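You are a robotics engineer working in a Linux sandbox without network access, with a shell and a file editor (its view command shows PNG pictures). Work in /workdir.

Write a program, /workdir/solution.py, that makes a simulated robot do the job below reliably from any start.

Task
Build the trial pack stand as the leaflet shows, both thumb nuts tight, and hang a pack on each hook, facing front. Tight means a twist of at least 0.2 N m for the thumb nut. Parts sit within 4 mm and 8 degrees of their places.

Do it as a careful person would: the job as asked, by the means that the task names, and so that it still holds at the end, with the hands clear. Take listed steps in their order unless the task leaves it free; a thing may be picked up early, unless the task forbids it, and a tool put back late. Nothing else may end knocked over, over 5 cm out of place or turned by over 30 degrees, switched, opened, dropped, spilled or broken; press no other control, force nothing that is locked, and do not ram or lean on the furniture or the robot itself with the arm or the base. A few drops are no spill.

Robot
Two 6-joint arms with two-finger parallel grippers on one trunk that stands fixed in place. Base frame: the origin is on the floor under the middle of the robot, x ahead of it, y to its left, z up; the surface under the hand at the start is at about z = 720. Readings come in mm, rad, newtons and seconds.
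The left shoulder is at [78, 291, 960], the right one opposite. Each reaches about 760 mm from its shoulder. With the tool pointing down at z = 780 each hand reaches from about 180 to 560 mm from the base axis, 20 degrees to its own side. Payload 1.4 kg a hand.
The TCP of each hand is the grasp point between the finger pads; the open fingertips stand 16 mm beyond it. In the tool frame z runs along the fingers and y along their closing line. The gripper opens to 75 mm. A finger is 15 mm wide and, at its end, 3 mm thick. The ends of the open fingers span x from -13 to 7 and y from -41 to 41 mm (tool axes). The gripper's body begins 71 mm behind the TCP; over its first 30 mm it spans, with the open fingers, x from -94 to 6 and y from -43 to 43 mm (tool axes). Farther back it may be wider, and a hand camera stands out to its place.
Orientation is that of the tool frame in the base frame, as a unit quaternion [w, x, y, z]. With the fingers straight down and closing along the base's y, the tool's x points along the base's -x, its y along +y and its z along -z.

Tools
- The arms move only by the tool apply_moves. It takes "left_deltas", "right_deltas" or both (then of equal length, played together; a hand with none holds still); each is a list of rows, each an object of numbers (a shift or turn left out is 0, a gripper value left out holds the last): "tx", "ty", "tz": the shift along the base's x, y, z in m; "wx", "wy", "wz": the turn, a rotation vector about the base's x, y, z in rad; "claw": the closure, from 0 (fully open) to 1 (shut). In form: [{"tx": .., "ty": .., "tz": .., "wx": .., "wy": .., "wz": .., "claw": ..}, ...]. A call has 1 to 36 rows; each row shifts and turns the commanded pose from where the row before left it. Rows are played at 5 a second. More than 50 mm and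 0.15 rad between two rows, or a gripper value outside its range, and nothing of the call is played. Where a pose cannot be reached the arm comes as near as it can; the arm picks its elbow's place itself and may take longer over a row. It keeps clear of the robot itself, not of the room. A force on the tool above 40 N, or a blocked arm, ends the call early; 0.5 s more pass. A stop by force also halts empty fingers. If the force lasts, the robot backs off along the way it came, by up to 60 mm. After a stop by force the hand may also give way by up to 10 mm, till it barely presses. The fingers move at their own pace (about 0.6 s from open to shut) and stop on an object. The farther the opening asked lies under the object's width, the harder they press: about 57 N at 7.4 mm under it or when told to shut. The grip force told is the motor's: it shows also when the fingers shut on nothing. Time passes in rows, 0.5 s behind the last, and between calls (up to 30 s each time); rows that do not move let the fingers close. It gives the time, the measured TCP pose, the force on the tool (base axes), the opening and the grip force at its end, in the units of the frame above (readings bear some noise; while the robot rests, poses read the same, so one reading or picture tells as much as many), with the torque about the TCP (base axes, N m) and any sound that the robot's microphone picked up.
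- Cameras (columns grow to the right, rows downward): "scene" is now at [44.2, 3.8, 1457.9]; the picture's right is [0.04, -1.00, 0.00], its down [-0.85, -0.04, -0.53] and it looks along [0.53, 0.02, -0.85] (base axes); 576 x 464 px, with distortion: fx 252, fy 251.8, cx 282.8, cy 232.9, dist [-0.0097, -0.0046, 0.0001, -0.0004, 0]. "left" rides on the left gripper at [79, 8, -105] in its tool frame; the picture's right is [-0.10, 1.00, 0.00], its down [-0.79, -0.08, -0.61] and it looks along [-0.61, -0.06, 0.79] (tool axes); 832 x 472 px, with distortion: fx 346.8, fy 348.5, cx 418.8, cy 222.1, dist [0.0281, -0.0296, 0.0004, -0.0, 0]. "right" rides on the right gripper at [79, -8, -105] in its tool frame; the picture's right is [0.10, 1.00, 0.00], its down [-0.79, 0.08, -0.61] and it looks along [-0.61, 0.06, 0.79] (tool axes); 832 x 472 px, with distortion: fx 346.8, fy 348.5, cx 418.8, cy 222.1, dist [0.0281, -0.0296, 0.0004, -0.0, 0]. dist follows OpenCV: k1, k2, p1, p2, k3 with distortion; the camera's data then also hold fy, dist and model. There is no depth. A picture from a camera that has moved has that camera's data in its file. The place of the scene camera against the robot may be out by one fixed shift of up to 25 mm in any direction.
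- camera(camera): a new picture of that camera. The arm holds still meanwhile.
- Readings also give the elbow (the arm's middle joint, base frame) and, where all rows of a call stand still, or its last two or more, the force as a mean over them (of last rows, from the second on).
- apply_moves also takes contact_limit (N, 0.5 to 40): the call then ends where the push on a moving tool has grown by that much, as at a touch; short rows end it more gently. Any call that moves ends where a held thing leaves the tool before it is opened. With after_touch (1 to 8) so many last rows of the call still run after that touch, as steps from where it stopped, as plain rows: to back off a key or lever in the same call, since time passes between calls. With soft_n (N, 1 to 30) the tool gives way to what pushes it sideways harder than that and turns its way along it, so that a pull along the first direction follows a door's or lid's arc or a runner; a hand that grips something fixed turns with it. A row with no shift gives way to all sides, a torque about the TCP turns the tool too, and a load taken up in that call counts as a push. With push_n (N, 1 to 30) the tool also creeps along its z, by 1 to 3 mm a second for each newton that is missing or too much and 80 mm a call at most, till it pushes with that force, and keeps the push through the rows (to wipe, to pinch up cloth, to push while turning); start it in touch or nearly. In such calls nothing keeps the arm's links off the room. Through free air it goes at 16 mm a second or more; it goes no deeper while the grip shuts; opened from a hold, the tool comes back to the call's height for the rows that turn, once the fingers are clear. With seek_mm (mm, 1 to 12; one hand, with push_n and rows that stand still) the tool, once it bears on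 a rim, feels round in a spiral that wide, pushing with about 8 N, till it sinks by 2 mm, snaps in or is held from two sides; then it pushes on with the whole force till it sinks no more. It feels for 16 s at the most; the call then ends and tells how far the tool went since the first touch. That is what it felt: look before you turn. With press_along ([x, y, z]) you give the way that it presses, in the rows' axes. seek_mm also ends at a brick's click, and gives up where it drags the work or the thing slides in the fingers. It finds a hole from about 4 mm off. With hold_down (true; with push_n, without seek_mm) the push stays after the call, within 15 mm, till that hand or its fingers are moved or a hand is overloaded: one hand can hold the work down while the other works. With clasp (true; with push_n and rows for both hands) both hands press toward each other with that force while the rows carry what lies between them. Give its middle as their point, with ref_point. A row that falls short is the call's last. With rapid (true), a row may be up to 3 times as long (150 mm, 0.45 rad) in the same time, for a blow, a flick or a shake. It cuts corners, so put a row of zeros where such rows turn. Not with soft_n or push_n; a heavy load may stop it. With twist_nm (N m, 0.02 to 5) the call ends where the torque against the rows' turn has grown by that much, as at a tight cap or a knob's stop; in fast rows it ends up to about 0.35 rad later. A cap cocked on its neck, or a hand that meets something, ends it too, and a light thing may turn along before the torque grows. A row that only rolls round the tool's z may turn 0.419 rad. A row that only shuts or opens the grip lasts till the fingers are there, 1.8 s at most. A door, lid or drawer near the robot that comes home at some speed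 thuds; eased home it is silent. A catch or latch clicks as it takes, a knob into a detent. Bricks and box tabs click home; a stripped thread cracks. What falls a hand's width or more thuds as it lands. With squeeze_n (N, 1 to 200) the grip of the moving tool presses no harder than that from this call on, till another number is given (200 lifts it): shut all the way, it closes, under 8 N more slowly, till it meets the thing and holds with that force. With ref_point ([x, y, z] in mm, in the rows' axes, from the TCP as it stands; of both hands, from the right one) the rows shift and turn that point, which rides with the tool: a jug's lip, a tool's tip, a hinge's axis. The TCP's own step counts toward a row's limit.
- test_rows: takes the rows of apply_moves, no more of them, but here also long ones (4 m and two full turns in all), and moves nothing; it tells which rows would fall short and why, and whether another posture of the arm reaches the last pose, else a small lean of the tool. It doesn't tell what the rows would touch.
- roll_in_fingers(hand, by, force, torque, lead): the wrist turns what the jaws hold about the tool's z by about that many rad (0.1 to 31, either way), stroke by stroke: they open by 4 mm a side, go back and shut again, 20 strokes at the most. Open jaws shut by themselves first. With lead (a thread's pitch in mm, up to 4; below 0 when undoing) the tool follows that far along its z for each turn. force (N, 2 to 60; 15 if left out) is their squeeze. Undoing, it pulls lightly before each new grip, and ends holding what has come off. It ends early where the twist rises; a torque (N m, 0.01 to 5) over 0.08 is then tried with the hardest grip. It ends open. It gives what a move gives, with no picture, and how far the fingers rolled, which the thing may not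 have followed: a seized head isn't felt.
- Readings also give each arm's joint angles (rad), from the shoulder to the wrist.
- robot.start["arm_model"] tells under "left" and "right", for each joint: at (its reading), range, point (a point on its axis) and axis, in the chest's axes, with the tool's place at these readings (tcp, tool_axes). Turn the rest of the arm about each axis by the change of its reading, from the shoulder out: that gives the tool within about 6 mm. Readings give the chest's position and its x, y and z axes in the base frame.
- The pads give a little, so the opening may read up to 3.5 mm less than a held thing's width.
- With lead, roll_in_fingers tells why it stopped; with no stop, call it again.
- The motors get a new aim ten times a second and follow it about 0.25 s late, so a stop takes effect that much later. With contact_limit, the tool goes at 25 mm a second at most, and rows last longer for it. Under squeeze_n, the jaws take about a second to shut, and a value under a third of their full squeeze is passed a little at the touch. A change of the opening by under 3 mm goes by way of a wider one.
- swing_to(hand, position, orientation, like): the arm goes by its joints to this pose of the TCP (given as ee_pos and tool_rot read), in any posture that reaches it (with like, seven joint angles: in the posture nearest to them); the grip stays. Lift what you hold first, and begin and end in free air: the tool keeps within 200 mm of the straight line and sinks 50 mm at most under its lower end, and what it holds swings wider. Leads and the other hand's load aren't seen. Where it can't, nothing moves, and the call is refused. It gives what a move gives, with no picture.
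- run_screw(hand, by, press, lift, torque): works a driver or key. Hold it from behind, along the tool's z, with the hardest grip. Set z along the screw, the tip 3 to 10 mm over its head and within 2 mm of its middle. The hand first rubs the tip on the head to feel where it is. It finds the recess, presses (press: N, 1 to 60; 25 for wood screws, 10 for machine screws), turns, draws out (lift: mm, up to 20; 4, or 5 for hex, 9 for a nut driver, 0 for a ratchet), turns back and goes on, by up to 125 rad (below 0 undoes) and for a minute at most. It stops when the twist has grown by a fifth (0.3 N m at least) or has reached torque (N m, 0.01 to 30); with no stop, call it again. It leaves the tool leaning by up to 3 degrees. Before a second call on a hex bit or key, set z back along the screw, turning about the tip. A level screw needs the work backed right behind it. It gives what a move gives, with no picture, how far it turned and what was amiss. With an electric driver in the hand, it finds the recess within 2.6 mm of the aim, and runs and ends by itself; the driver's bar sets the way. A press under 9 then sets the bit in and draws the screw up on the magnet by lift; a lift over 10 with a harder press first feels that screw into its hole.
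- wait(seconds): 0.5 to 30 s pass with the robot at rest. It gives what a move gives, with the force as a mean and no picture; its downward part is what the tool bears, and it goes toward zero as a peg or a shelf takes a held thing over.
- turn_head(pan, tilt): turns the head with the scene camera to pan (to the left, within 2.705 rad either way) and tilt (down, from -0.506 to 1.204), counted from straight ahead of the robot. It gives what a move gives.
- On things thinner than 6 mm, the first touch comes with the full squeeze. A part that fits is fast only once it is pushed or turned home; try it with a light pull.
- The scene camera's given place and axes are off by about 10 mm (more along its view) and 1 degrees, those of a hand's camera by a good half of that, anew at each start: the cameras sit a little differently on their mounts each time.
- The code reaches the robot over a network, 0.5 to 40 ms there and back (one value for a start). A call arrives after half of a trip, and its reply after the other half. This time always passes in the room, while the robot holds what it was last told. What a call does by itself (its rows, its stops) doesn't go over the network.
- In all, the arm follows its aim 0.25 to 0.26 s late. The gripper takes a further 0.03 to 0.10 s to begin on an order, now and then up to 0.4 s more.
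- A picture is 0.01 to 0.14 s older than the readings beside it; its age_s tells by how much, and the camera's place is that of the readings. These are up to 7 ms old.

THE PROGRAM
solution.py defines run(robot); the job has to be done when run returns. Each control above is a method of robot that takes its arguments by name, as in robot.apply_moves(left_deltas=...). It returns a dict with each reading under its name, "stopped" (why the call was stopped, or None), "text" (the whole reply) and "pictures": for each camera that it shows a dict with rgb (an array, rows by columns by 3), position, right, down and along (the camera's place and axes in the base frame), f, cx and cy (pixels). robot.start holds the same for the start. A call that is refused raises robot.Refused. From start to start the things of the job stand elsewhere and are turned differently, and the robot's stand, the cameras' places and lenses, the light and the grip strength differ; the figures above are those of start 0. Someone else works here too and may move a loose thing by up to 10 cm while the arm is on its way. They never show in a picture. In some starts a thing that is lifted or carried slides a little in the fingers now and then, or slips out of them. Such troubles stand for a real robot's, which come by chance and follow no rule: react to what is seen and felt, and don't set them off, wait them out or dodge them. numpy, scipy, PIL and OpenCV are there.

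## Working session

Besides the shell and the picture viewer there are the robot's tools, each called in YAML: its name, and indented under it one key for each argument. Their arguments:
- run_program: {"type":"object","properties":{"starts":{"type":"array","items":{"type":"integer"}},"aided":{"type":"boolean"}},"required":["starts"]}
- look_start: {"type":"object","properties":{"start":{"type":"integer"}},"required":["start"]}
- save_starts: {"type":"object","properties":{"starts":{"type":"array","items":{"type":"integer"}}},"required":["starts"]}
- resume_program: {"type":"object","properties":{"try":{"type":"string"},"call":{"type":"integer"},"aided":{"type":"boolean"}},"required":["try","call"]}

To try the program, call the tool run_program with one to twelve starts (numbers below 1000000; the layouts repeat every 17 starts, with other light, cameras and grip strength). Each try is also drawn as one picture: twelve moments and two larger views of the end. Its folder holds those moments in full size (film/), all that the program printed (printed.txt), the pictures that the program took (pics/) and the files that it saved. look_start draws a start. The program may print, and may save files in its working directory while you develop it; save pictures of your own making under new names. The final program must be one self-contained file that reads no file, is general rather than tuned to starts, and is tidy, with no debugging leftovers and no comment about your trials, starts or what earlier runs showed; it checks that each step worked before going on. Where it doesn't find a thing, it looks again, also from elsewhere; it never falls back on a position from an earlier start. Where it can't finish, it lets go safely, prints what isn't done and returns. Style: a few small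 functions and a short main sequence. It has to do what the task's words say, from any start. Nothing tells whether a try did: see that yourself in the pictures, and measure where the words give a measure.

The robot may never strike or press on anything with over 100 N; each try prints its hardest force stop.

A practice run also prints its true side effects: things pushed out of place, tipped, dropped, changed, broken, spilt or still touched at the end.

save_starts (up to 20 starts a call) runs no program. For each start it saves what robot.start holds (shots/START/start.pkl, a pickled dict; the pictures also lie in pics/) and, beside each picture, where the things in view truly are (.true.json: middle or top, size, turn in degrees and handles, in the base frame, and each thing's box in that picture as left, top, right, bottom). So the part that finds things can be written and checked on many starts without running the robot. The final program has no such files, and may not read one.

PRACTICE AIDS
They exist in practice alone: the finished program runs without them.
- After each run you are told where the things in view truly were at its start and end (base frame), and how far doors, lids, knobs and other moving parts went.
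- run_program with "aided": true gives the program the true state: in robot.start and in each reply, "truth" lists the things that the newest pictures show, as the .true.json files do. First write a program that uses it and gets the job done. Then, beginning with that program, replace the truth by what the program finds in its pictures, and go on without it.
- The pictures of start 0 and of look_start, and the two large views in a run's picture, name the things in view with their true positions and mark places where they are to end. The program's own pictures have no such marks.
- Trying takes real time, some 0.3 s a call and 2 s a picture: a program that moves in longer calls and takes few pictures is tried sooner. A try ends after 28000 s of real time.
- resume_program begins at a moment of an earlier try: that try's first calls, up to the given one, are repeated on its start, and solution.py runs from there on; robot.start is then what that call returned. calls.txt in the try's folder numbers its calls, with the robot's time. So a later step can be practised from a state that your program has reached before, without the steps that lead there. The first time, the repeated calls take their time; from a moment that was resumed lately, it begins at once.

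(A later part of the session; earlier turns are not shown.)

```bash
cd /workdir/dev; cat src/a_geo.py src/b_shapes.py
```

```text
"""Builds the trial pack stand and hangs the three packs on it.

Every part has a wire model. The models are matched to the edges in the pictures, and one Kalman
filter keeps the places of the parts together with the errors of the arms and the cameras.
Lengths are in mm; poses are 4 x 4 matrices. A part's x runs to the right as seen from its front,
its y to its rear and its z up.
"""
from collections import namedtuple
from contextlib import suppress
from copy import deepcopy
from functools import lru_cache
from itertools import islice, product

import cv2
import numpy as np
from numpy.linalg import inv, norm, solve
from scipy.spatial import ConvexHull

DEG = np.pi / 180
TABLE = 720.0
SIDE = {'left': 1, 'right': -1}
EYE = np.eye(4)
DOWN = np.diag([-1.0, 1, -1, 1])
CHANCE = np.random.default_rng(0)


class Setback(Exception):
    """A step did not work out; it may be tried again."""


class Blocked(Setback):
    """There is no way for an arm; it has not moved."""


# ---------------------------------------------------------------- poses

def shift(x=0.0, y=0.0, z=0.0):
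    return np.array([[1, 0, 0, x], [0, 1, 0, y], [0, 0, 1, z], [0, 0, 0, 1.0]])


def turn(axis, degrees):
    i, j = (axis + 1) % 3, (axis + 2) % 3
    pose = np.eye(4)
    pose[i, i] = pose[j, j] = np.cos(degrees * DEG)
    pose[j, i] = np.sin(degrees * DEG)
    pose[i, j] = -pose[j, i]
    return pose


def rx(degrees):
    return turn(0, degrees)


def ry(degrees):
    return turn(1, degrees)


def rz(degrees):
    return turn(2, degrees)


def apply(pose, points):
    return np.asarray(points, float) @ pose[:3, :3].T + pose[:3, 3]


def twist(step):
    """The pose for a shift and a rotation vector."""
    pose = shift(*step[:3])
    pose[:3, :3] = cv2.Rodrigues(np.array(step[3:], float))[0]
    return pose


def untwist(pose):
    return np.r_[pose[:3, 3], cv2.Rodrigues(pose[:3, :3].copy())[0].ravel()]


def between(start, end):
    """The shift and the turn from one pose to another, in the base's axes."""
    return np.r_[end[:3, 3] - start[:3, 3], untwist(end @ inv(start))[3:]]


def stepped(pose, step):
    return shift(*(pose[:3, 3] + step[:3])) @ twist(np.r_[0, 0, 0, step[3:]]) @ shift(*-pose[:3, 3]) @ pose


def adjoint(pose):
    rot, out = pose[:3, :3], np.zeros((6, 6))
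    out[:3, :3] = out[3:, 3:] = rot
    out[:3, 3:] = np.cross(pose[:3, 3], rot.T).T
    return out


def spread(x, y, z, about_x, about_y, about_z):
    """A covariance from deviations in mm and degrees."""
    return np.diag([x, y, z, about_x * DEG, about_y * DEG, about_z * DEG]) ** 2


def unit(vectors):
    return vectors / (norm(vectors, axis=-1, keepdims=True) + 1e-12)


# ---------------------------------------------------------------- models

def box(x0, x1, y0, y1):
    return np.array([[x0, y0], [x1, y0], [x1, y1], [x0, y1]], float)


def square(half, x=0, y=0):
    return box(x - half, x + half, y - half, y + half)


def disc(radius, x=0, y=0, corners=20):
    angles = np.arange(corners) * 2 * np.pi / corners
    return np.c_[x + radius * np.cos(angles), y + radius * np.sin(angles)]


def level(outline, z, frame=EYE):
    return apply(frame, np.c_[outline, np.full(len(outline), z)])


class Shape:
    """Convex solids, the edges that a camera sees on them and spots of known colour."""

    def __init__(self, spacing):
        self.spacing, self.solids, self.hulls, self.rims, self.lines, self.marks = spacing, [], [], [], [], []

    def edge(self, start, end, face, other_face, seen=True, smooth=False):
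        length = norm(end - start)
        count = max(1, int(length / self.spacing + 0.6))
        self.rims += list(np.linspace(start, end, 2 + int(length / max(7, self.spacing))))
        for t in (np.arange(count) + 0.5) / count if seen else ():
            self.lines.append(np.r_[start + t * (end - start), (end - start) / length, face, other_face, smooth, length / count])

    def outline(self, outline, z, frame=EYE):
        points = level(outline, z + 0.01, frame)
        for start, end in zip(points, np.roll(points, -1, 0)):
            self.edge(start, end, frame[:3, 2], frame[:3, 2])

    def prism(self, outline, z0, z1, frame=EYE, top=None, seen='bottom top sides'):
        low, high = level(outline, z0, frame), level(outline if top is None else top, z1, frame)
        self.solids.append(np.unique(ConvexHull(np.r_[low, high]).equations.round(5), axis=0))
        self.hulls.append(np.linspace(low, high, 5).reshape(-1, 3))
        faces, up = unit(np.cross(np.roll(low, -1, 0) - low, high - low)), frame[:3, 2]
        for i in range(len(low)):
            self.edge(low[i - 1], low[i], faces[i - 1], -up, 'bottom' in seen)
            self.edge(high[i - 1], high[i], faces[i - 1], up, 'top' in seen)
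            self.edge(low[i], high[i], faces[i - 1], faces[i], 'sides' in seen, faces[i - 1] @ faces[i] > 0.8)

    def paint(self, colour, xs, ys, z, frame=EYE):
        for point in level(list(product(xs, ys)), z + 0.01, frame):
            self.marks.append(np.r_[point, frame[:3, 2], COLOURS.index(colour)])

    def finish(self):
        lines, marks = np.reshape(self.lines, (-1, 14)), np.reshape(self.marks, (-1, 7))
        self.points, self.along, self.faces = lines[:, :3], lines[:, 3:6], lines[:, 6:12].reshape(-1, 2, 3)
        self.smooth, self.lengths = lines[:, 12] > 0, lines[:, 13]
        self.spots, self.spot_faces, self.colours = marks[:, :3], marks[:, 3:6], marks[:, 6].astype(int)
        self.planes = np.vstack(self.solids)
        self.firsts = np.cumsum([0] + [len(solid) for solid in self.solids[:-1]])
        rims = np.array(self.rims)
        self.dots = rims[np.unique((rims / 2.5).round(), axis=0, return_index=True)[1]]
        self.corners = rims[ConvexHull(rims).vertices]
        self.low, self.high = rims.min(0), rims.max(0)
        self.middle = (self.low + self.high) / 2
        self.radius = norm(rims - self.middle, axis=1).max()
        return self

    def distance(self, points, limit):
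        """How near the nearest point comes, up to a limit."""
        points = points[((points > self.low - limit) & (points < self.high + limit)).all(1)]
        if not len(points):
            return limit
        heights = self.planes[:, :3] @ points.T + self.planes[:, 3:]
        return min(limit, np.maximum.reduceat(heights, self.firsts).min())

    def hides(self, eye, points, grown=-0.2):
        height = self.planes[:, :3] @ eye + self.planes[:, 3] - grown
        rate = (points - eye) @ self.planes[:, :3].T + 1e-9
        enter = np.maximum.reduceat(np.where(rate < 0, -height / rate, 0), self.firsts, 1)
        leave = np.minimum.reduceat(np.where(rate > 0, -height / rate, 1), self.firsts, 1)
        return (np.maximum(enter, 0) < np.minimum(leave, 1)).any(1)

    def facing(self, eye, most=1000):
        """The edge points and the spots that an eye at this place sees."""
        cosines = (unit(eye - self.points)[:, None] * self.faces).sum(2)
        edges = np.flatnonzero(np.where(self.smooth, cosines.prod(1) < 0, cosines.max(1) > 0.03))
        edges = edges[::1 + len(edges) // most]
        spots = np.flatnonzero((unit(eye - self.spots) * self.spot_faces).sum(1) > 0.15)
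        return edges[~self.hides(eye, self.points[edges])], spots[~self.hides(eye, self.spots[spots])]


def gap(shape, pose, other, other_pose, limit=30.0):
    """The clearance between two shapes, up to a limit."""
    offset = inv(other_pose) @ pose
    if norm(apply(offset, shape.middle) - other.middle) > shape.radius + other.radius + limit:
        return limit
    limit = other.distance(apply(offset, shape.dots), limit)
    return shape.distance(apply(inv(offset), other.dots), limit) if limit > 0 else limit


COLOURS = ['red', 'orange', 'green', 'blue', 'dark', 'pale']
SOCKET_X, SOCKET_Y, PLATE, SOCKET_FLOOR, SOCKET_TOP = 122.0, 30.0, 5.0, 8.0, 35.0
SHOULDER, STUD_TOP, BAR_HEIGHT, NUT_HEIGHT = 130.0, 158.0, 20.0, 16.0
HOOK_PITCH, ROD_Z, ROD_TIP, HOLE_TOP = 73.0, -14.0, np.array([0, -62.3, -8.5]), 88.0


def base_shape():
    shape = Shape(6)
    shape.prism(box(-140, 140, -60, 60), 0, PLATE)
    shape.outline(box(-100, 100, -55.1, -28.8), PLATE + 0.3)
    shape.paint('red', np.linspace(-90, 90, 10), [-48, -36], PLATE)
    shape.paint('dark', np.linspace(-125, 125, 9), [-10, 48], PLATE)
    shape.spacing = 3
    for x in (-SOCKET_X, SOCKET_X):
        shape.prism(square(10.6, x, SOCKET_Y), PLATE, SOCKET_TOP)
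        shape.outline(square(7.4, x, SOCKET_Y), SOCKET_TOP)
    return shape.finish()


def holder_shape():
    shape = Shape(6)
    shape.prism(box(-75, 75, -85, 85), 0, 10)
    shape.prism(box(-72, 72, -8, -2), 10, 45)
    for x in (-40, 40):
        shape.prism(square(14, x, 60), 10, 28)
    shape.paint('orange', [-66, -26, 26, 66], [-76, -45, 30, 76], 10)
    shape.paint('pale', [-88, 88], [-60, 0, 60], 0)
    shape.paint('pale', [-50, 0, 50], [-98, 110], 0)
    return shape.finish()


def post_shape():
    shape = Shape(5)
    shape.prism(square(7), 0, SHOULDER, seen='sides')
    shape.prism(disc(3, corners=12), SHOULDER, STUD_TOP, seen='top sides')
    shape.spacing = 1.5
    shape.prism(square(7), 0, SHOULDER, seen='bottom top')
    return shape.finish()


def bar_shape():
    shape = Shape(4)
    shape.prism(box(-113.5, 113.5, -3, 3), 0, BAR_HEIGHT, seen='bottom top')
    shape.spacing = 1.8
    for x in (-SOCKET_X, SOCKET_X):
        shape.prism(disc(9, x), 0, BAR_HEIGHT)
        shape.outline(disc(3.5, x, corners=10), BAR_HEIGHT)
    for hook, side in product((-HOOK_PITCH, 0, HOOK_PITCH), (-14.5, 14.5)):
        stop = np.array([[-3, 0.1], [3, 0.1], [1.5, 3], [-1.5, 3]]) + [hook + side, BAR_HEIGHT]
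        shape.prism(stop, -3, 3, rx(90), seen='sides')
    for frame, z in ((rx(90), 3), (rz(180) @ rx(90), 3)):
        shape.paint('dark', np.linspace(-105, 105, 8), [10], z, frame)
    shape.paint('dark', [-128, -100, -73, -37, 0, 37, 73, 100, 128], [0], BAR_HEIGHT)
    shape.paint('pale', [-100, -50, 0, 50, 100], [-24, 24], 0)
    shape.paint('pale', [-148, 148], [0], 0)
    return shape.finish()


def nut_shape():
    shape = Shape(2)
    shape.prism(disc(13.5, corners=32), 0, NUT_HEIGHT)
    shape.paint('red', [-6, 6], [-6, 6], NUT_HEIGHT)
    for yaw in range(0, 360, 45):
        shape.paint('red', [0], [8], 13.5, rz(yaw) @ rx(90))
        shape.paint('pale', [23], [0], 0, rz(yaw))
    return shape.finish()


def hook_shape():
    """The origin lies on the top of the bar that the hook hangs on."""
    shape = Shape(2)
    shape.prism(box(-10, 10, -6.3, -3.3), -22, 3, seen='bottom sides')
    shape.prism(box(-10, 10, 3.3, 6.3), -12, 3, seen='sides')
    shape.prism(box(-10, 10, -6.3, 6.3), 0, 3, seen='top')
    shape.prism(disc(2.2, 0, ROD_Z, 12), 6.3, 52.5, rx(90), seen='sides')
    shape.prism(disc(2.2, corners=12), 0, 11.3, shift(0, -52.5, ROD_Z) @ rx(60.7), seen='top sides')
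    return shape.finish()


def pack_shape(colour):
    shape = Shape(3.5)
    shape.prism(box(-24, 24, -10, 10), 0, 66)
    shape.prism(np.array([[-24, 66], [24, 66], [24, 91], [21, 94], [-21, 94], [-24, 91]]), -1, 1, rx(90))
    for side in (EYE, rz(180)):
        shape.outline(box(-21.2, 21.2, 15.8, 57), 10, side @ rx(90))
        shape.paint(colour, [-12, 12], [62], 10, side @ rx(90))
        shape.outline(np.array([[-12, 74.4], [12, 74.4], [0, HOLE_TOP]]), 1, side @ rx(90))
        shape.paint(colour, [-17, 17], [72, 86], 1, side @ rx(90))
        shape.paint(colour, [0], [12, 33, 54], 24, side @ rz(90) @ rx(90))
        shape.paint(colour, [-14, 14], [6], 66, side)
        shape.paint('pale', [-14, 14], [32], 10, side @ rx(90))
    return shape.finish()


@lru_cache(None)
def gripper_shape(opening, with_arm=True):
    """Fingers, palm and, with_arm, the motors and the camera; in the tool's frame."""
    shape = Shape(22)
    for side in (-1, 1):
        slices = [(z, box(back, 7, *sorted([side * opening / 2, side * (opening / 2 + thick)])))
                  for z, back, thick in ((-57, -92, 26), (-33, -49, 16), (-12, -29, 7.5), (16, -5, 3))]
        for (z0, wide), (z1, narrow) in zip(slices, slices[1:]):
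            shape.prism(wide, z0, z1, top=narrow, seen='')
    shape.prism(box(-94, 8, -opening / 2 - 26, opening / 2 + 26), -68, -57, seen='')
    shape.prism(box(-94, 8, -45, 45), -101, -57, seen='')
    if with_arm:
        shape.prism(disc(34, -44, corners=8), -135, -101, seen='')
        shape.prism(disc(74, -44, corners=8), -200, -135, seen='')
        shape.prism(disc(50, -44, corners=8), -275, -200, seen='')
        shape.prism(box(-10, 98, -20, 20), -124, -86, seen='')
    return shape.finish()


@lru_cache(None)
def fingers_shape(opening):
    """The outlines of the fingers as the hand's camera sees them."""
    shape = Shape(2.5)
    shape.prism(square(1), -500, -499, seen='')
    front = np.array([1.0, 0, 0])
    outer = [[6, 2.57, 14], [6, 5.08, 0], [6, 7.7, -14], [6, 10.28, -20], [6, 16.55, -35], [6, 21.2, -46]]
    inner = [[-5.76, 0.09, 14], [-12.07, -0.03, 6], [-18.83, 0, -2], [-31.18, 0.9, -15], [-44.36, 1.8, -30]]
    for side, line in product((-1, 1), (outer, inner)):
        line = (np.array(line) + [0, opening / 2, 0]) * [1, side, 1]
        for start, end in zip(line, line[1:]):
            shape.edge(start, end, front, front)
    return shape.finish()


def deck_shape():
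    """The plate that the arms stand on, with the distance that the robot keeps from it."""
    shape = Shape(15)
    shape.prism(box(0, 169, -520, 520), 700, 847, seen='')
    return shape.finish()
```

```bash
cd /workdir/dev; cat src/c_vision.py src/d_belief.py
```

```text
# ---------------------------------------------------------------- pictures

class View:
    """A picture with its lens. Points are given in the camera's frame."""

    def __init__(self, picture, camera):
        self.camera = camera
        self.focal = np.array([picture['f'], picture.get('fy', picture['f'])])
        self.centre = np.array([picture['cx'], picture['cy']])
        self.lens = np.array(picture.get('dist', np.zeros(5)), float)
        left, _, right = np.linalg.svd(np.c_[picture['right'], picture['down'], picture['along']])
        self.told = shift(*picture['position'])
        self.told[:3, :3] = left @ right
        image = cv2.GaussianBlur(picture['rgb'].astype(np.float32), (0, 0), 0.7)
        self.size = np.array(image.shape[1::-1])
        pixels = image[::4, ::4].reshape(-1, 3)
        greys = pixels[pixels.min(1) > 0.7 * pixels.max(1)]
        bright = greys[np.argsort(greys.sum(1))[int(0.8 * len(greys)):int(0.97 * len(greys))]]
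        self.image = image * (200 / np.median(bright, 0))

    def project(self, points):
        flat = points[..., :2] / np.maximum(points[..., 2:], 1)
        x, y = flat[..., 0], flat[..., 1]
        square_radius = np.minimum(x * x + y * y, 2.2)
        k1, k2, p1, p2 = self.lens[:4]
        scale = 1 + square_radius * (k1 + k2 * square_radius) + 2 * p1 * y + 2 * p2 * x
        bent = np.stack([x * scale + p2 * square_radius, y * scale + p1 * square_radius], -1)
        return bent * self.focal + self.centre

    def inside(self, points):
        pixels = self.project(points)
        return (points[..., 2] > 20) & (pixels > 4).all(-1) & (pixels < self.size - 5).all(-1)

    def across(self, points, along):
        """The pixels of edge points and the directions across their edges."""
        pixels = self.project(points)
        return pixels, unit(self.project(points + 0.1 * along) - pixels)[..., ::-1] * [-1, 1]

    def lookup(self, layer, pixels):
        pixels = np.clip(pixels.round(), 0, self.size - 1).astype(int)
        return layer[pixels[..., 1], pixels[..., 0]]

    @lru_cache(2)
    def colours(self):
        """For each pixel and each of COLOURS whether it has that colour."""
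        hue, strength, value = cv2.split(cv2.cvtColor(self.image, cv2.COLOR_RGB2HSV))
        vivid = (strength > 0.28) & (value > 30)
        return np.dstack([vivid & ((hue < 15) | (hue > 335)), vivid & (hue >= 15) & (hue < 50),
                          vivid & (hue > 85) & (hue < 175), vivid & (strength > 0.36) & (hue > 195) & (hue < 255),
                          (strength < 0.3) & (value < 110), (strength < 0.22) & (value > 75)])

    @lru_cache(4)
    def edges(self, blur):
        """Edge strength with twice the edge's direction as a complex number, smeared over some pixels."""
        dx, dy = (cv2.Sobel(self.image, cv2.CV_32F, *order) / 4 for order in ((1, 0), (0, 1)))
        tensor = ((dx + 1j * dy) ** 2).mean(2)
        tensor /= np.abs(tensor) + 14 ** 2
        parts = [cv2.GaussianBlur(part, (0, 0), blur) for part in (tensor.real, tensor.imag)]
        return (parts[0] + 1j * parts[1]) * max(1, 0.8 * blur)

    def nearest_edges(self, pixels, normals, reach):
        """For each pixel the offset along its normal to the likeliest edge, and that edge's strength."""
        offsets = np.arange(-int(reach) - 2, int(reach) + 3)
        grid = (pixels[:, None, None] + offsets[:, None, None] * normals[:, None, None]
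                + np.array([-2, -1, 0, 1, 2])[:, None] * (normals[:, ::-1] * [1, -1])[:, None, None])
        samples = cv2.remap(self.image, grid.reshape(len(pixels), -1, 2).astype(np.float32), None,
                            cv2.INTER_LINEAR, borderMode=cv2.BORDER_REPLICATE)
        profile = samples.reshape(grid.shape[:3] + (3,)).mean(2)
        slope = norm(profile[:, 2:] - profile[:, :-2], axis=2) / np.sqrt(3)
        middle = slope[:, 1:-1]
        strength = (middle > slope[:, :-2]) * (middle >= slope[:, 2:]) * middle ** 2 / (middle ** 2 + 8 ** 2)
        best = (strength * np.exp(-(offsets[2:-2] / reach) ** 2)).argmax(1)
        rows = np.arange(len(best))
        before, peak, after = slope[rows, best], slope[rows, best + 1], slope[rows, best + 2]
        fine = np.clip(0.5 * (before - after) / np.minimum(before - 2 * peak + after, -1e-6), -0.5, 0.5)
        return offsets[2:-2][best] + fine, strength[rows, best]

    def visible(self, shape, pose, screens):
        """The edge points and spots of a shape that are in the picture and not behind any screen."""
        chosen = []
        for indices, points in zip(shape.facing(inv(pose)[:3, 3]), (shape.points, shape.spots)):
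            points = apply(pose, points[indices])
            keep = self.inside(points)
            for other, back, grown in screens:
                keep[keep] = ~other.hides(back[:3, 3], apply(back, points[keep]), grown)
            chosen.append(indices[keep])
        return chosen


class Fit:
    """The pose of a shape in a camera's frame, drawn onto the picture's edges from a first guess."""

    def __init__(self, view, shape, expected, cov, chosen, pose, reaches):
        self.view, self.shape, self.chosen, self.pose = view, shape, chosen, pose
        prior = inv(cov)
        for reach in reaches:
            self.improve(prior, untwist(inv(expected) @ self.pose), reach)
        offset = untwist(inv(expected) @ self.pose)
        self.surprise = offset @ prior @ offset
        self.merit = (self.score + self.key_score) / 2 - 0.004 * self.surprise

    def rates(self):
        """Pixels, normals and how far each edge point moves along its normal with the pose."""
        local = self.shape.points[self.chosen]
        points = apply(self.pose, local)
        pixels, normals = self.view.across(points, self.shape.along[self.chosen] @ self.pose[:3, :3].T)
        pull = normals * self.view.focal / points[:, 2:]
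        pull = np.c_[pull, -(pull * points[:, :2]).sum(1) / points[:, 2]] @ self.pose[:3, :3]
        return pixels, normals, np.c_[pull, np.cross(local, pull)]

    def improve(self, prior, offset, reach):
        pixels, normals, rates = self.rates()
        wanted, strength = self.view.nearest_edges(pixels, normals, reach)
        alone = uncrowded(pixels, normals) if reach < 5 else np.ones(len(pixels))
        step = np.zeros(6)
        for width in np.maximum(0.6, 0.5 * reach * 0.75 ** np.arange(6)):
            miss = rates @ step - wanted
            weights = alone * np.maximum(0, strength - 0.15) / (1 + (miss / width) ** 2) ** 2 / max(1.3, 2 * width) ** 2
            self.information, self.slope = rates.T @ (rates * weights[:, None]), rates.T @ (weights * miss)
            change = -solve(self.information + prior, self.slope + prior @ (offset + step))
            step += change
        self.slope += self.information @ change
        self.pose = self.pose @ twist(step)
        matches = strength * np.exp(-0.4 * (rates @ step - wanted) ** 2)
        leverage = (rates * solve(rates.T @ rates + prior, rates.T).T).sum(1)
        self.score, self.key_score = np.average(matches, weights=alone), np.average(matches, weights=alone * leverage)


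def uncrowded(pixels, normals):
    """Low weights for edges so close to a parallel one that the picture blurs them into one."""
    apart = pixels[None] - pixels[:, None]
    across = np.abs((apart * normals[:, None]).sum(2))
    crowded = (across > 0.8) & (across < 3.5) & ((apart ** 2).sum(2) < 50) & (np.abs(normals @ normals.T) > 0.97)
    return np.where(crowded.any(1), 0.2, 1.0)


def best_fit(view, shape, expected, cov, screens):
    """The best of several fits begun within the uncertainty, or None if too little is in view."""
    chosen = view.visible(shape, expected, screens)[0]
    if len(chosen) < 14:
        return None
    fit = Fit(view, shape, expected, cov, chosen[::1 + len(chosen) // 120], expected, [2])
    rates = fit.rates()[2]
    doubt = np.sqrt(np.percentile(((rates @ cov) * rates).sum(1), 95))
    reaches = [reach for reach in (24, 13, 7, 4, 2.5) if reach < 2.5 * doubt + 4.1]
    for start in [np.zeros(6), *CHANCE.multivariate_normal(np.zeros(6), 1.5 * cov, int(min(60, 3 * doubt)))]:
        other = Fit(view, shape, expected, cov, fit.chosen, expected @ twist(start), reaches[CHANCE.integers(2) * (doubt > 4):])
        fit = max(fit, other, key=lambda candidate: candidate.merit)
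        if fit.merit > 0.8 and len(chosen) > 60 and shape.radius > 100:
            break
    chosen = view.visible(shape, fit.pose, screens)[0]
    return Fit(view, shape, expected, cov, chosen, fit.pose, [3, 2, 2]) if len(chosen) >= 14 else None


def search_tile(view, back, shape, places, rest, screens):
    """Scores a shape resting at these places at every yaw; gives the best pose for each place."""
    centre = places.mean(0)
    blur = float(np.clip(round(3.5 * view.focal[0] / norm(apply(back, centre))), 1.5, 6))
    offsets = ((places - centre) @ back[:3, :3].T)[:, None]
    yaws = np.arange(0, 360, 5 if shape.radius > 70 else 10 if shape.radius > 25 else 360)
    scores = np.ones((len(yaws), len(places)))
    for yaw, score in zip(yaws, scores):
        pose = back @ shift(*centre) @ rz(yaw) @ rest
        edges, spots = shape.facing(inv(pose)[:3, 3], 90)
        if len(spots):
            pixels = view.project(apply(pose, shape.spots[spots]) + offsets)
            votes = view.lookup(view.colours(), pixels)[:, np.arange(len(spots)), shape.colours[spots]]
            score *= share(votes, view.lookup(screens, pixels))
            score *= score > 0.5
        if score.any():
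            points = apply(pose, shape.points[edges])
            normals = view.across(points, shape.along[edges] @ pose[:3, :3].T)[1] @ [1, -1j]
            pixels = view.project(points + offsets[score > 0])
            votes = np.clip((view.lookup(view.edges(blur), pixels) * normals ** 2).real, -0.2, 0.7) / 0.7
            score[score > 0] *= share(votes, view.lookup(screens, pixels))
    return [(column.max(), shift(*place) @ rz(yaws[column.argmax()]) @ rest)
            for place, column in zip(places, scores.T) if column.max() > 0.2]


def share(votes, unseen):
    """The mean vote of each row; what cannot be seen counts as a weak vote."""
    return np.where(unseen, 0.35, votes).mean(1)


# ---------------------------------------------------------------- what is known

class Frame:
    """A pose against a parent frame, with six entries in the filter."""
    gain = np.eye(6)

    def __init__(self, parent, local):
        self.parent, self.local = parent, local

    def correct(self, change):
        self.local = self.local @ twist(change)


class Belief:
    """A Kalman filter over a tree of frames."""

    def __init__(self):
        self.frames, self.slots, self.cov = {}, {}, np.zeros((0, 0))

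    def add(self, name, frame, cov):
        if name not in self.slots:
            self.slots[name] = slice(len(self.cov), len(self.cov) + len(cov))
            self.cov = np.pad(self.cov, (0, len(cov)))
        slot, self.frames[name] = self.slots[name], frame
        self.cov[slot], self.cov[:, slot] = 0, 0
        self.cov[slot, slot] = cov

    def pose(self, name):
        return EYE if name is None else self.pose(self.frames[name].parent) @ self.frames[name].local

    def put(self, name, parent, pose, cov, about=None):
        """Forgets a frame and sets it anew at a pose in the room; cov holds in the frame about."""
        self.add(name, Frame(parent, inv(self.pose(parent)) @ pose), np.zeros((6, 6)))
        self.loosen(name, cov, about)

    def loosen(self, name, cov, about=None):
        pose, slot = self.pose(name), self.slots[name]
        carry = adjoint(inv(pose) @ (shift(*pose[:3, 3]) if about is None else about))
        self.cov[slot, slot] += carry @ cov @ carry.T

    def swap(self, name, twin):
        """Turns a part's frame into another that fits the part just as well."""
        slot, carry = self.slots[name], adjoint(inv(twin))
        self.frames[name].local = self.frames[name].local @ twin
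        self.cov[slot] = carry @ self.cov[slot]
        self.cov[:, slot] = self.cov[:, slot] @ carry.T

    def fade(self, name, kept, cov):
        """Lets a frame that is a passing error drift back toward none."""
        frame, slot = self.frames[name], self.slots[name]
        frame.local = twist(kept * untwist(frame.local))
        self.cov[slot] *= kept
        self.cov[:, slot] *= kept
        self.cov[slot, slot] += (1 - kept ** 2) * cov

    def rates(self, name, seen_from):
        """How a frame moves against another one, in its own axes, with each entry of the filter."""
        rates, back = np.zeros((6, len(self.cov))), inv(self.pose(name))
        for link, sign in ((name, 1), (seen_from, -1)):
            while link is not None:
                rates[:, self.slots[link]] += sign * adjoint(back @ self.pose(link)) @ self.frames[link].gain
                link = self.frames[link].parent
        return rates

    def relative(self, name, seen_from):
        rates = self.rates(name, seen_from)
        return inv(self.pose(seen_from)) @ self.pose(name), rates @ self.cov @ rates.T

    def absorb(self, name, camera, fit, noise):
        """Takes in a fit whose pose bears some noise beyond that of its edges."""
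        damping = inv(np.eye(6) + fit.information @ noise)
        information, slope = damping @ fit.information, damping @ fit.slope
        total = np.zeros(len(self.cov))
        for _ in range(3):
            rates = self.rates(name, camera)
            miss = untwist(inv(self.pose(camera) @ fit.pose) @ self.pose(name)) - rates @ total
            gain = self.cov @ rates.T @ inv(np.eye(6) + information @ rates @ self.cov @ rates.T)
            change = -gain @ (slope + information @ miss) - total
            total += change
            for link, frame in self.frames.items():
                frame.correct(change[self.slots[link]])
        self.cov = self.cov - gain @ information @ rates @ self.cov
        self.cov = (self.cov + self.cov.T) / 2


# ---------------------------------------------------------------- the arms' geometry

LINKS, ELBOW_BEND, WRIST_TO_TCP = np.array([264, 252.2, 74]), 0.2402, np.array([44, 0, 166.3])
LOWEST = np.array([-2.5, -1.53, 0.44, -1.535, -1.53, -2.059])
HIGHEST = np.array([2.5, 2.05, 3.05, 1.535, 1.53, 2.059])


def link_slopes(angles):
    return np.cumsum(angles[1:4]) - [0, ELBOW_BEND, 0]


def forward(hand, angles):
    """The tool's pose for the angles: base, shoulder, elbow, wrist pitch, wrist yaw and roll."""
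    slopes = link_slopes(angles)
    wrist = shift(20 + LINKS @ np.sin(slopes), 0, LINKS @ np.cos(slopes))
    return (shift(60, 300 * SIDE[hand], 960) @ rz(angles[0] / DEG) @ wrist @ ry(slopes[2] / DEG)
            @ rx(angles[4] / DEG) @ rz(angles[5] / DEG) @ shift(*WRIST_TO_TCP))


def inverse(hand, poses):
    """The angles for one pose or a stack of them; beyond the reach the elbow comes out straight."""
    rot = poses[..., :3, :3]
    wrist = poses[..., :3, 3] - rot @ WRIST_TO_TCP - [60, 300 * SIDE[hand], 960]
    azimuth = np.arctan2(wrist[..., 1], wrist[..., 0])
    cos, sin = np.cos(azimuth)[..., None], np.sin(azimuth)[..., None]
    outward, sideways = cos * rot[..., 0, :] + sin * rot[..., 1, :], cos * rot[..., 1, :] - sin * rot[..., 0, :]
    pitch = np.arctan2(outward[..., 2], rot[..., 2, 2]) % (2 * np.pi)
    radius = np.hypot(wrist[..., 0], wrist[..., 1]) - 20 - LINKS[2] * np.sin(pitch)
    height = wrist[..., 2] - LINKS[2] * np.cos(pitch)
    elbow = np.arccos(np.clip((radius ** 2 + height ** 2 - LINKS[:2] @ LINKS[:2]) / (2 * LINKS[:2].prod()), -1, 1))
    shoulder = np.arctan2(radius, height) - np.arctan2(LINKS[1] * np.sin(elbow), LINKS[0] + LINKS[1] * np.cos(elbow))
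    return np.stack([azimuth, shoulder, elbow + ELBOW_BEND, pitch - shoulder - elbow - ELBOW_BEND,
                     -np.arcsin(np.clip(sideways[..., 2], -1, 1)), np.arctan2(sideways[..., 0], sideways[..., 1])], -1)


def limbs(hand, angles):
    """Points along an arm, from its shoulder to its palm."""
    slopes = link_slopes(angles)
    links = np.c_[LINKS * np.sin(slopes), np.zeros(3), LINKS * np.cos(slopes)]
    joints = apply(shift(60, 300 * SIDE[hand], 960) @ rz(angles[0] / DEG), np.cumsum([(20, 0, 0), *links], 0))
    joints = np.array([*joints, apply(forward(hand, angles), (-44, 0, -90))])
    return np.linspace(joints[:-1], joints[1:], 5).reshape(-1, 3)


def leeway(angles):
    """How far, in rad, the nearest joint is from its limit."""
    return np.minimum(angles - LOWEST, HIGHEST - angles).min(-1)


def jacobian(hand, angles):
    """How the tool moves, in its own axes, with each joint."""
    back = inv(forward(hand, angles))
    return np.transpose([(back @ forward(hand, angles + 1e-5 * axis))[(0, 1, 2, 2, 0, 1), (3, 3, 3, 1, 2, 0)]
                         for axis in np.eye(6)]) / 1e-5


class Joints(Frame):
    """An arm's tool frame. Its errors are six offsets, the sag of four joints under the arm's weight and the
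    error of the tool's position in the home posture."""
    PRIOR = np.diag([*np.array([0.8, 1, 1.5, 2, 2, 3, 0.15, 0.25, 0.5, 0.5]) * DEG, 3, 3, 3]) ** 2
    HOME = np.array([0, 13, 91, 75, 0, 0]) * DEG

    def __init__(self, hand, angles):
        self.hand, self.parent, self.angles = hand, None, angles
        self.errors = np.r_[np.zeros(7), np.array([0.1, 0.5, 0.3]) * DEG, 0, 0, 0]
        self.drift = np.eye(13)[10:] - forward(hand, self.HOME)[:3, :3] @ jacobian(hand, self.HOME)[:3] @ self.levers(self.HOME)
        self.correct(0)

    @staticmethod
    def levers(angles):
        """How each of the errors turns each joint."""
        slopes = link_slopes(angles)
        hand = 0.59 * np.sin(slopes[2]) * np.cos(angles[4])
        loads = np.array([[6.7, 4, 0.73], [0, 4, 0.73], [0, 0, 0.73]]) @ np.sin(slopes) + hand - [6, 3, 0]
        sag = np.diag([0, *loads, 0.59 * np.cos(slopes[2]) * np.sin(angles[4]), 0])
        return np.c_[np.eye(6), sag[:, 1:5], np.zeros((6, 3))]

    def true_pose(self, angles):
        return shift(*self.drift @ self.errors) @ forward(self.hand, angles + self.levers(angles) @ self.errors)

    def correct(self, change):
        self.errors = self.errors + change
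        self.local, levers = self.true_pose(self.angles), self.levers(self.angles)
        self.gain = jacobian(self.hand, self.angles + levers @ self.errors) @ levers
        self.gain[:3] += self.local[:3, :3].T @ self.drift

    def reading_for(self, poses):
        """The angles that are read when the tool truly is at these poses."""
        true = inverse(self.hand, shift(*-self.drift @ self.errors) @ poses)
        return true - (self.errors[:6] if true.ndim > 1 else self.levers(true) @ self.errors)
```

```bash
cd /workdir/dev; cat src/e_parts.py src/f_sight.py
```

```text
# ---------------------------------------------------------------- the parts

class Grip:
    """The tool's pose on a part: the point gripped, the frame whose y the jaws close along, the tool's pitch
    in that frame and how far the tool is drawn back so that only the fingertips hold."""

    def __init__(self, point, frame, width, pitch, back=0.0, cost=0.0, fits=True):
        self.pose = shift(*point) @ frame @ ry(-pitch) @ DOWN @ shift(0, 0, -back)
        self.centre = shift(0, 0, back)
        self.width, self.opening, self.pitch, self.fits = width, min(75, round(width) + 20), pitch, fits
        self.cost = cost + back / 12


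class Kind:
    """A kind of part: its model, the colour it is looked for by, how it can lie and how it can be gripped."""

    def __init__(self, shape, colour, rests, grips=(), twins=(EYE,), squeeze=200):
        self.shape, self.colour, self.grips, self.twins, self.squeeze = shape, colour, list(grips), twins, squeeze
        self.rests = [shift(0, 0, -apply(rest, shape.corners)[:, 2].min()) @ shift(*-apply(rest, shape.middle)[:2]) @ rest
                      for rest in rests]


def post_grips():
    for yaw, pitch, back in product((0, 90, 180, 270), range(-60, 61, 10), (0, 15)):
        yield Grip((0, 0, 106), rz(yaw), 14, pitch, back, abs(pitch - 10) / 30)


def bar_grips():
    for yaw, along, pitch in product((0, 180), (-80, -37, 0, 37, 80), range(-30, 41, 10)):
        eye_in_view = along == -80 and 10 <= pitch <= 30
        yield Grip(apply(rz(yaw), (along, 0, 13)), rz(yaw), 6, pitch, 7, abs(pitch) / 60 + abs(along) / 60, eye_in_view)


def nut_grips():
    for yaw, pitch in product(range(0, 360, 15), range(-30, 41, 10)):
        yield Grip((0, 0, 10), rz(yaw), 27, pitch, 9 + abs(pitch) / 12, abs(pitch) / 20, pitch == 0)


def hook_grips():
    for yaw, pitch in product((0, 180), range(-30, 41, 10)):
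        yield Grip((0, 0, -3), rz(yaw), 12.6, pitch, 11 + abs(pitch) / 10, abs(pitch) / 30)
    for yaw, pitch in product((0, 180), (-60, -50, 50, 60)):
        yield Grip(apply(rz(yaw), (-np.sign(pitch) * 4, 0, -2)), rz(yaw), 12.6, pitch, 11, 2, False)


def pack_grips():
    for yaw, pitch, back in product((90, 270), range(-60, 61, 10), (0, 13)):
        yield Grip((0, 0, 47), rz(yaw), 48, pitch, back, abs(pitch - 30) / 40, yaw == 90 and pitch >= 20)


def base_grips():
    for x, yaw, pitch in product((-SOCKET_X, SOCKET_X), (0, 90, 180, 270), range(-30, 41, 10)):
        yield Grip((x, SOCKET_Y, 22), rz(yaw), 21.2, pitch, 5, abs(pitch) / 40)


BASE = Kind(base_shape(), 'dark', [EYE], base_grips())
HOLDER = Kind(holder_shape(), 'orange', [EYE])
POST = Kind(post_shape(), None, [rx(90)], post_grips(), [rz(yaw) for yaw in (0, 90, 180, 270)])
BAR = Kind(bar_shape(), 'dark', [EYE], bar_grips(), [EYE, rz(180)])
NUT = Kind(nut_shape(), 'red', [EYE], nut_grips(), [rz(yaw) for yaw in range(0, 360, 15)])
HOOK = Kind(hook_shape(), None, [rx(7), ry(90) @ rz(7), ry(-90) @ rz(-7), ry(180) @ rx(-9)], hook_grips())
POSTS, NUTS, HOOKS = ['left post', 'right post'], ['first nut', 'second nut'], ['first hook', 'second hook', 'third hook']
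PACKS = ['orange pack', 'green pack', 'blue pack']
KINDS = {'base': BASE, 'holder': HOLDER, 'bar': BAR, **dict.fromkeys(NUTS, NUT),
         **{name: Kind(pack_shape(name.split()[0]), name.split()[0], [EYE, rx(90), rx(-90)], pack_grips(), squeeze=20) for name in PACKS},
         **dict.fromkeys(POSTS, POST), **dict.fromkeys(HOOKS, HOOK)}
IN_HOLDER = {**{name: shift(x, 60, 10) for name, x in zip(POSTS, (-40, 40))},
             **{name: shift(x, -5, 45) @ rx(1) for name, x in zip(HOOKS, (-52, 0, 52))}}
DECK = deck_shape()


# ---------------------------------------------------------------- seeing the table

CELL = 5.0
GRID = np.stack(np.meshgrid(np.arange(150, 900, CELL), np.arange(-650, 650, CELL), [TABLE], indexing='ij'), -1)[:, :, 0]
SEEN, GOOD = 0.48, 0.62
SHIFTED, JOSTLED = spread(3, 3, 0.3, 0.2, 0.2, 3), spread(1.5, 1.5, 1.5, 2, 2, 2)


def opened(mask, cells):
    return cv2.morphologyEx(mask.astype(np.uint8), cv2.MORPH_OPEN, np.ones((cells, cells), np.uint8))


def depth_in(mask):
    """For each cell of a map how far it lies inside a mask."""
    return CELL * np.minimum(100, cv2.distanceTransform(mask.astype(np.uint8), cv2.DIST_L2, 5))


def window(name):
    """How far a pose that a search gives may be out."""
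    return spread(3, 3, 3, 1.5, 1.5, 5 if KINDS[name].shape.radius < 70 else 2.5)


def cells(points):
    return np.clip(((points[..., :2] - GRID[0, 0, :2]) / CELL).round().astype(np.int32), 0, np.array(GRID.shape[:2]) - 1)


def on_map(layer, points):
    return layer[tuple(np.moveaxis(cells(points), -1, 0))]


class World(Belief):
    """The arms, the cameras and the parts as they are believed to be, and the room left between them."""

    def __init__(self):
        super().__init__()
        self.add('table', Frame(None, shift(0, 0, TABLE)), spread(0, 0, 1, 0, 0, 0))
        self.parts, self.openings = [], {}
        self.room = self.floor = np.full(GRID.shape[:2], 100.0)
        self.table = self.room > 0

    def place(self, name, parent, pose, cov, about=None):
        self.put(name, parent, pose, cov, about)
        self.parts = [part for part in KINDS if part in self.parts or part == name]

    def forget(self, name):
        self.parts = [part for part in self.parts if part != name]

    def family(self, name):
        """A part and all that rides on it."""
        return [name] + [kin for part in self.parts if self.frames[part].parent == name for kin in self.family(part)]

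    def screens(self, view, skip):
        """What can stand between a camera and a part."""
        eye = self.pose(view.camera)
        things = [(KINDS[name].shape, self.pose(name), -0.2) for name in self.parts if name not in skip]
        things += [(gripper_shape(round(opening), view.camera != hand + ' camera'), self.pose(hand), 1.0)
                   for hand, opening in self.openings.items()]
        return [(shape, inv(pose) @ eye, grown) for shape, pose, grown in things + [(DECK, EYE, -6.0)]]

    def model(self, name):
        return fingers_shape(round(self.openings[name], 1)) if name in SIDE else KINDS[name].shape

    def fitted(self, view, name, within=None):
        """The best fit of a part, or of a hand's fingers, and the noise that the picture's blur gives it."""
        shape, (expected, cov) = self.model(name), self.relative(name, view.camera)
        points = apply(expected, shape.points)
        middle = np.average(shape.points, 0, (view.inside(points) + 1e-6) / (points ** 2).sum(1)) * (name not in SIDE)
        ray = middle - inv(expected)[:3, 3]
        blur = (0.7 if view.camera == 'scene' else 0.35) * norm(ray) / view.focal[0]
        noise = spread(*[blur] * 3, *[0.1 + blur / min(shape.radius, 80) / DEG] * 3)
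        noise[:3, :3] += np.outer(ray, ray) / 300 ** 2
        noise = adjoint(shift(*middle)) @ noise @ adjoint(shift(*middle)).T
        screens = [] if name in SIDE else self.screens(view, [name])
        fit = best_fit(view, shape, expected, noise + (cov if within is None else within), screens)
        if fit and (fit.surprise > 30 or name != 'base' and self.painted(view, shape, fit.pose, screens) < 0.5):
            fit.score = 0.0
        return fit, noise

    def observe(self, view, name, within=None):
        """Takes in a good fit. Gives its score, or None if the thing is not in view. If the fit is poor,
        it tries whether the part has shifted a little or the hand is not quite where it was thought to be."""
        fit, noise = self.fitted(view, name, within)
        if fit and fit.score < GOOD and within is None and name in self.parts:
            before = self.cov.copy()
            self.loosen(name, SHIFTED if self.frames[name].parent == 'table' else JOSTLED)
            self.loosen(self.frames[view.camera].parent or view.camera, spread(2, 2, 2, 0.4, 0.4, 0.4))
            wider = self.fitted(view, name)[0]
            if wider and wider.score > max(SEEN + 0.05, fit.score + 0.12):
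                fit = wider
            else:
                self.cov = before
        if fit and fit.score >= SEEN:
            self.absorb(name, view.camera, fit, noise * (1 + (max(0, 0.72 - fit.score) / 0.07) ** 2))
        return fit and fit.score

    def observe_all(self, view, names):
        """Observes parts, the plainest first; if they do not agree with that one, it begins with another."""
        extent = {name: KINDS[name].shape.lengths[view.visible(KINDS[name].shape, self.relative(name, view.camera)[0],
                                                               self.screens(view, [name]))[0]].sum() for name in names}
        names = sorted((name for name in names if extent[name] > 25), key=lambda name: -extent[name])
        before, trials = (self.frames, self.cov), [(-1, {}, self.frames, self.cov)]
        for lead in names[:3]:
            self.frames, self.cov = deepcopy(before)
            scores = {name: self.observe(view, name) for name in sorted(names, key=lambda name: name != lead)}
            trials.append((np.mean([0.6 if score is None else score for score in scores.values()]), scores, self.frames, self.cov))
            if trials[-1][0] > GOOD:
                break
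        _, scores, self.frames, self.cov = max(trials, key=lambda trial: trial[0])
        return scores

    def adopt(self, view, name, pose):
        """Takes a part to lie about at a pose if the picture bears that out."""
        self.place(name, 'table', pose, spread(80, 80, 0.3, 0.2, 0.2, 30))
        if (self.observe(view, name, window(name)) or 0) < SEEN:
            self.forget(name)
        return name in self.parts

    @staticmethod
    def painted(view, shape, pose, screens):
        """The share of a shape's lit spots that have their colour if it is at this pose in the camera's frame."""
        spots = view.visible(shape, pose, screens)[1]
        pixels = view.project(apply(pose, shape.spots[spots]))
        votes = view.lookup(view.colours(), pixels)[np.arange(len(spots)), shape.colours[spots]]
        lit = (shape.colours[spots] < COLOURS.index('dark')) & (view.lookup(view.image, pixels).max(1) > 32)
        return (votes[lit].sum() + 1) / (lit.sum() + 1)

    def silhouettes(self, view, screens, margin):
        mask = np.zeros(view.size[::-1], np.uint8)
        for shape, back, _ in screens:
            for solid in shape.hulls:
                points = apply(inv(back), solid)
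                if (points[:, 2] > 20).sum() > 2:
                    outline = cv2.convexHull(view.project(points[points[:, 2] > 20]).round().astype(np.int32))
                    cv2.fillConvexPoly(mask, outline, 1)
        return cv2.dilate(mask, np.ones((2 * margin + 1,) * 2, np.uint8)) > 0

    def candidates(self, view, name, near=None):
        """Poses at which the picture seems to show a part, best first."""
        kind, back = KINDS[name], inv(self.pose(view.camera))
        flat = [part for part in self.parts if part in ('base', 'holder') and kind.shape.radius < 100]
        screens = self.silhouettes(view, self.screens(view, self.family(name) + flat), 1)
        hints = view.colours()[..., COLOURS.index(kind.colour)] if kind.colour else np.abs(view.edges(1.5)) > 0.4
        hints = cv2.dilate((hints & ~screens).astype(np.uint8), np.ones((7, 7), np.uint8)) > 0
        places = GRID[self.table & (GRID[..., 0] < 720) & (GRID[..., 1] > -450)]
        if near is not None:
            places = places[norm(places[:, :2] - near[:2], axis=1) < near[2]]
        for part in flat:
            on_it = (np.abs(apply(inv(self.pose(part)), places)[:, :2]) < KINDS[part].shape.high[:2]).all(1)
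            places = places + np.outer(on_it, [0, 0, PLATE if part == 'base' else 10])
        found = []
        for rest in kind.rests[:1] if view.camera == 'scene' and name in PACKS and name not in self.frames else kind.rests:
            middles = apply(back, places[:, None] + apply(rest, kind.shape.middle) * [[1], [1.8]])
            likely = places[(view.inside(middles) & view.lookup(hints, view.project(middles))).any(1)]
            tiles = (likely[:, :2] // 100) @ [1, 100]
            for tile in np.unique(tiles):
                found += search_tile(view, back, kind.shape, likely[tiles == tile], rest, screens)
        best = []
        for score, pose in sorted(found, key=lambda entry: -entry[0])[:400]:
            if all(norm(untwist(inv(other) @ pose) * [1, 1, 1, 40, 40, 40]) > 14 for _, other in best):
                best.append((score, pose))
        return best[:6]

    def map_room(self, view):
        """Maps, from a scene picture, the table and how far each place on it is from things that are not parts."""
        pixels = view.project(apply(inv(self.pose(view.camera)), GRID))
        light = np.log(cv2.GaussianBlur(view.image.mean(2), (0, 0), 0.8) + 20)
        slope = np.hypot(*np.gradient(light))
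        pale = view.colours()[..., COLOURS.index('pale')]
        plain = pale & (slope < max(0.022, 4 * np.median(slope[pale])))
        own = self.silhouettes(view, self.screens(view, [])[:len(self.parts)], 7)
        free = opened(view.lookup(plain | own, pixels), 5)
        labels = cv2.connectedComponents(free, connectivity=4)[1]
        free = (labels == np.bincount(labels[(norm(GRID[..., :2] - [380, 0], axis=2) < 300) & (free > 0)]).argmax()).astype(np.uint8)
        table = cv2.fillConvexPoly(np.zeros_like(free), cv2.convexHull(cv2.findNonZero(free)), 1)
        clutter = opened(1 - opened(depth_in(table) * (1 - free) < 25, 9), 8) * (GRID[..., 0] > 260)
        self.table = depth_in(1 - table) < 40
        self.floor = depth_in(free)
        self.room = depth_in(1 - clutter) - depth_in(clutter)
```

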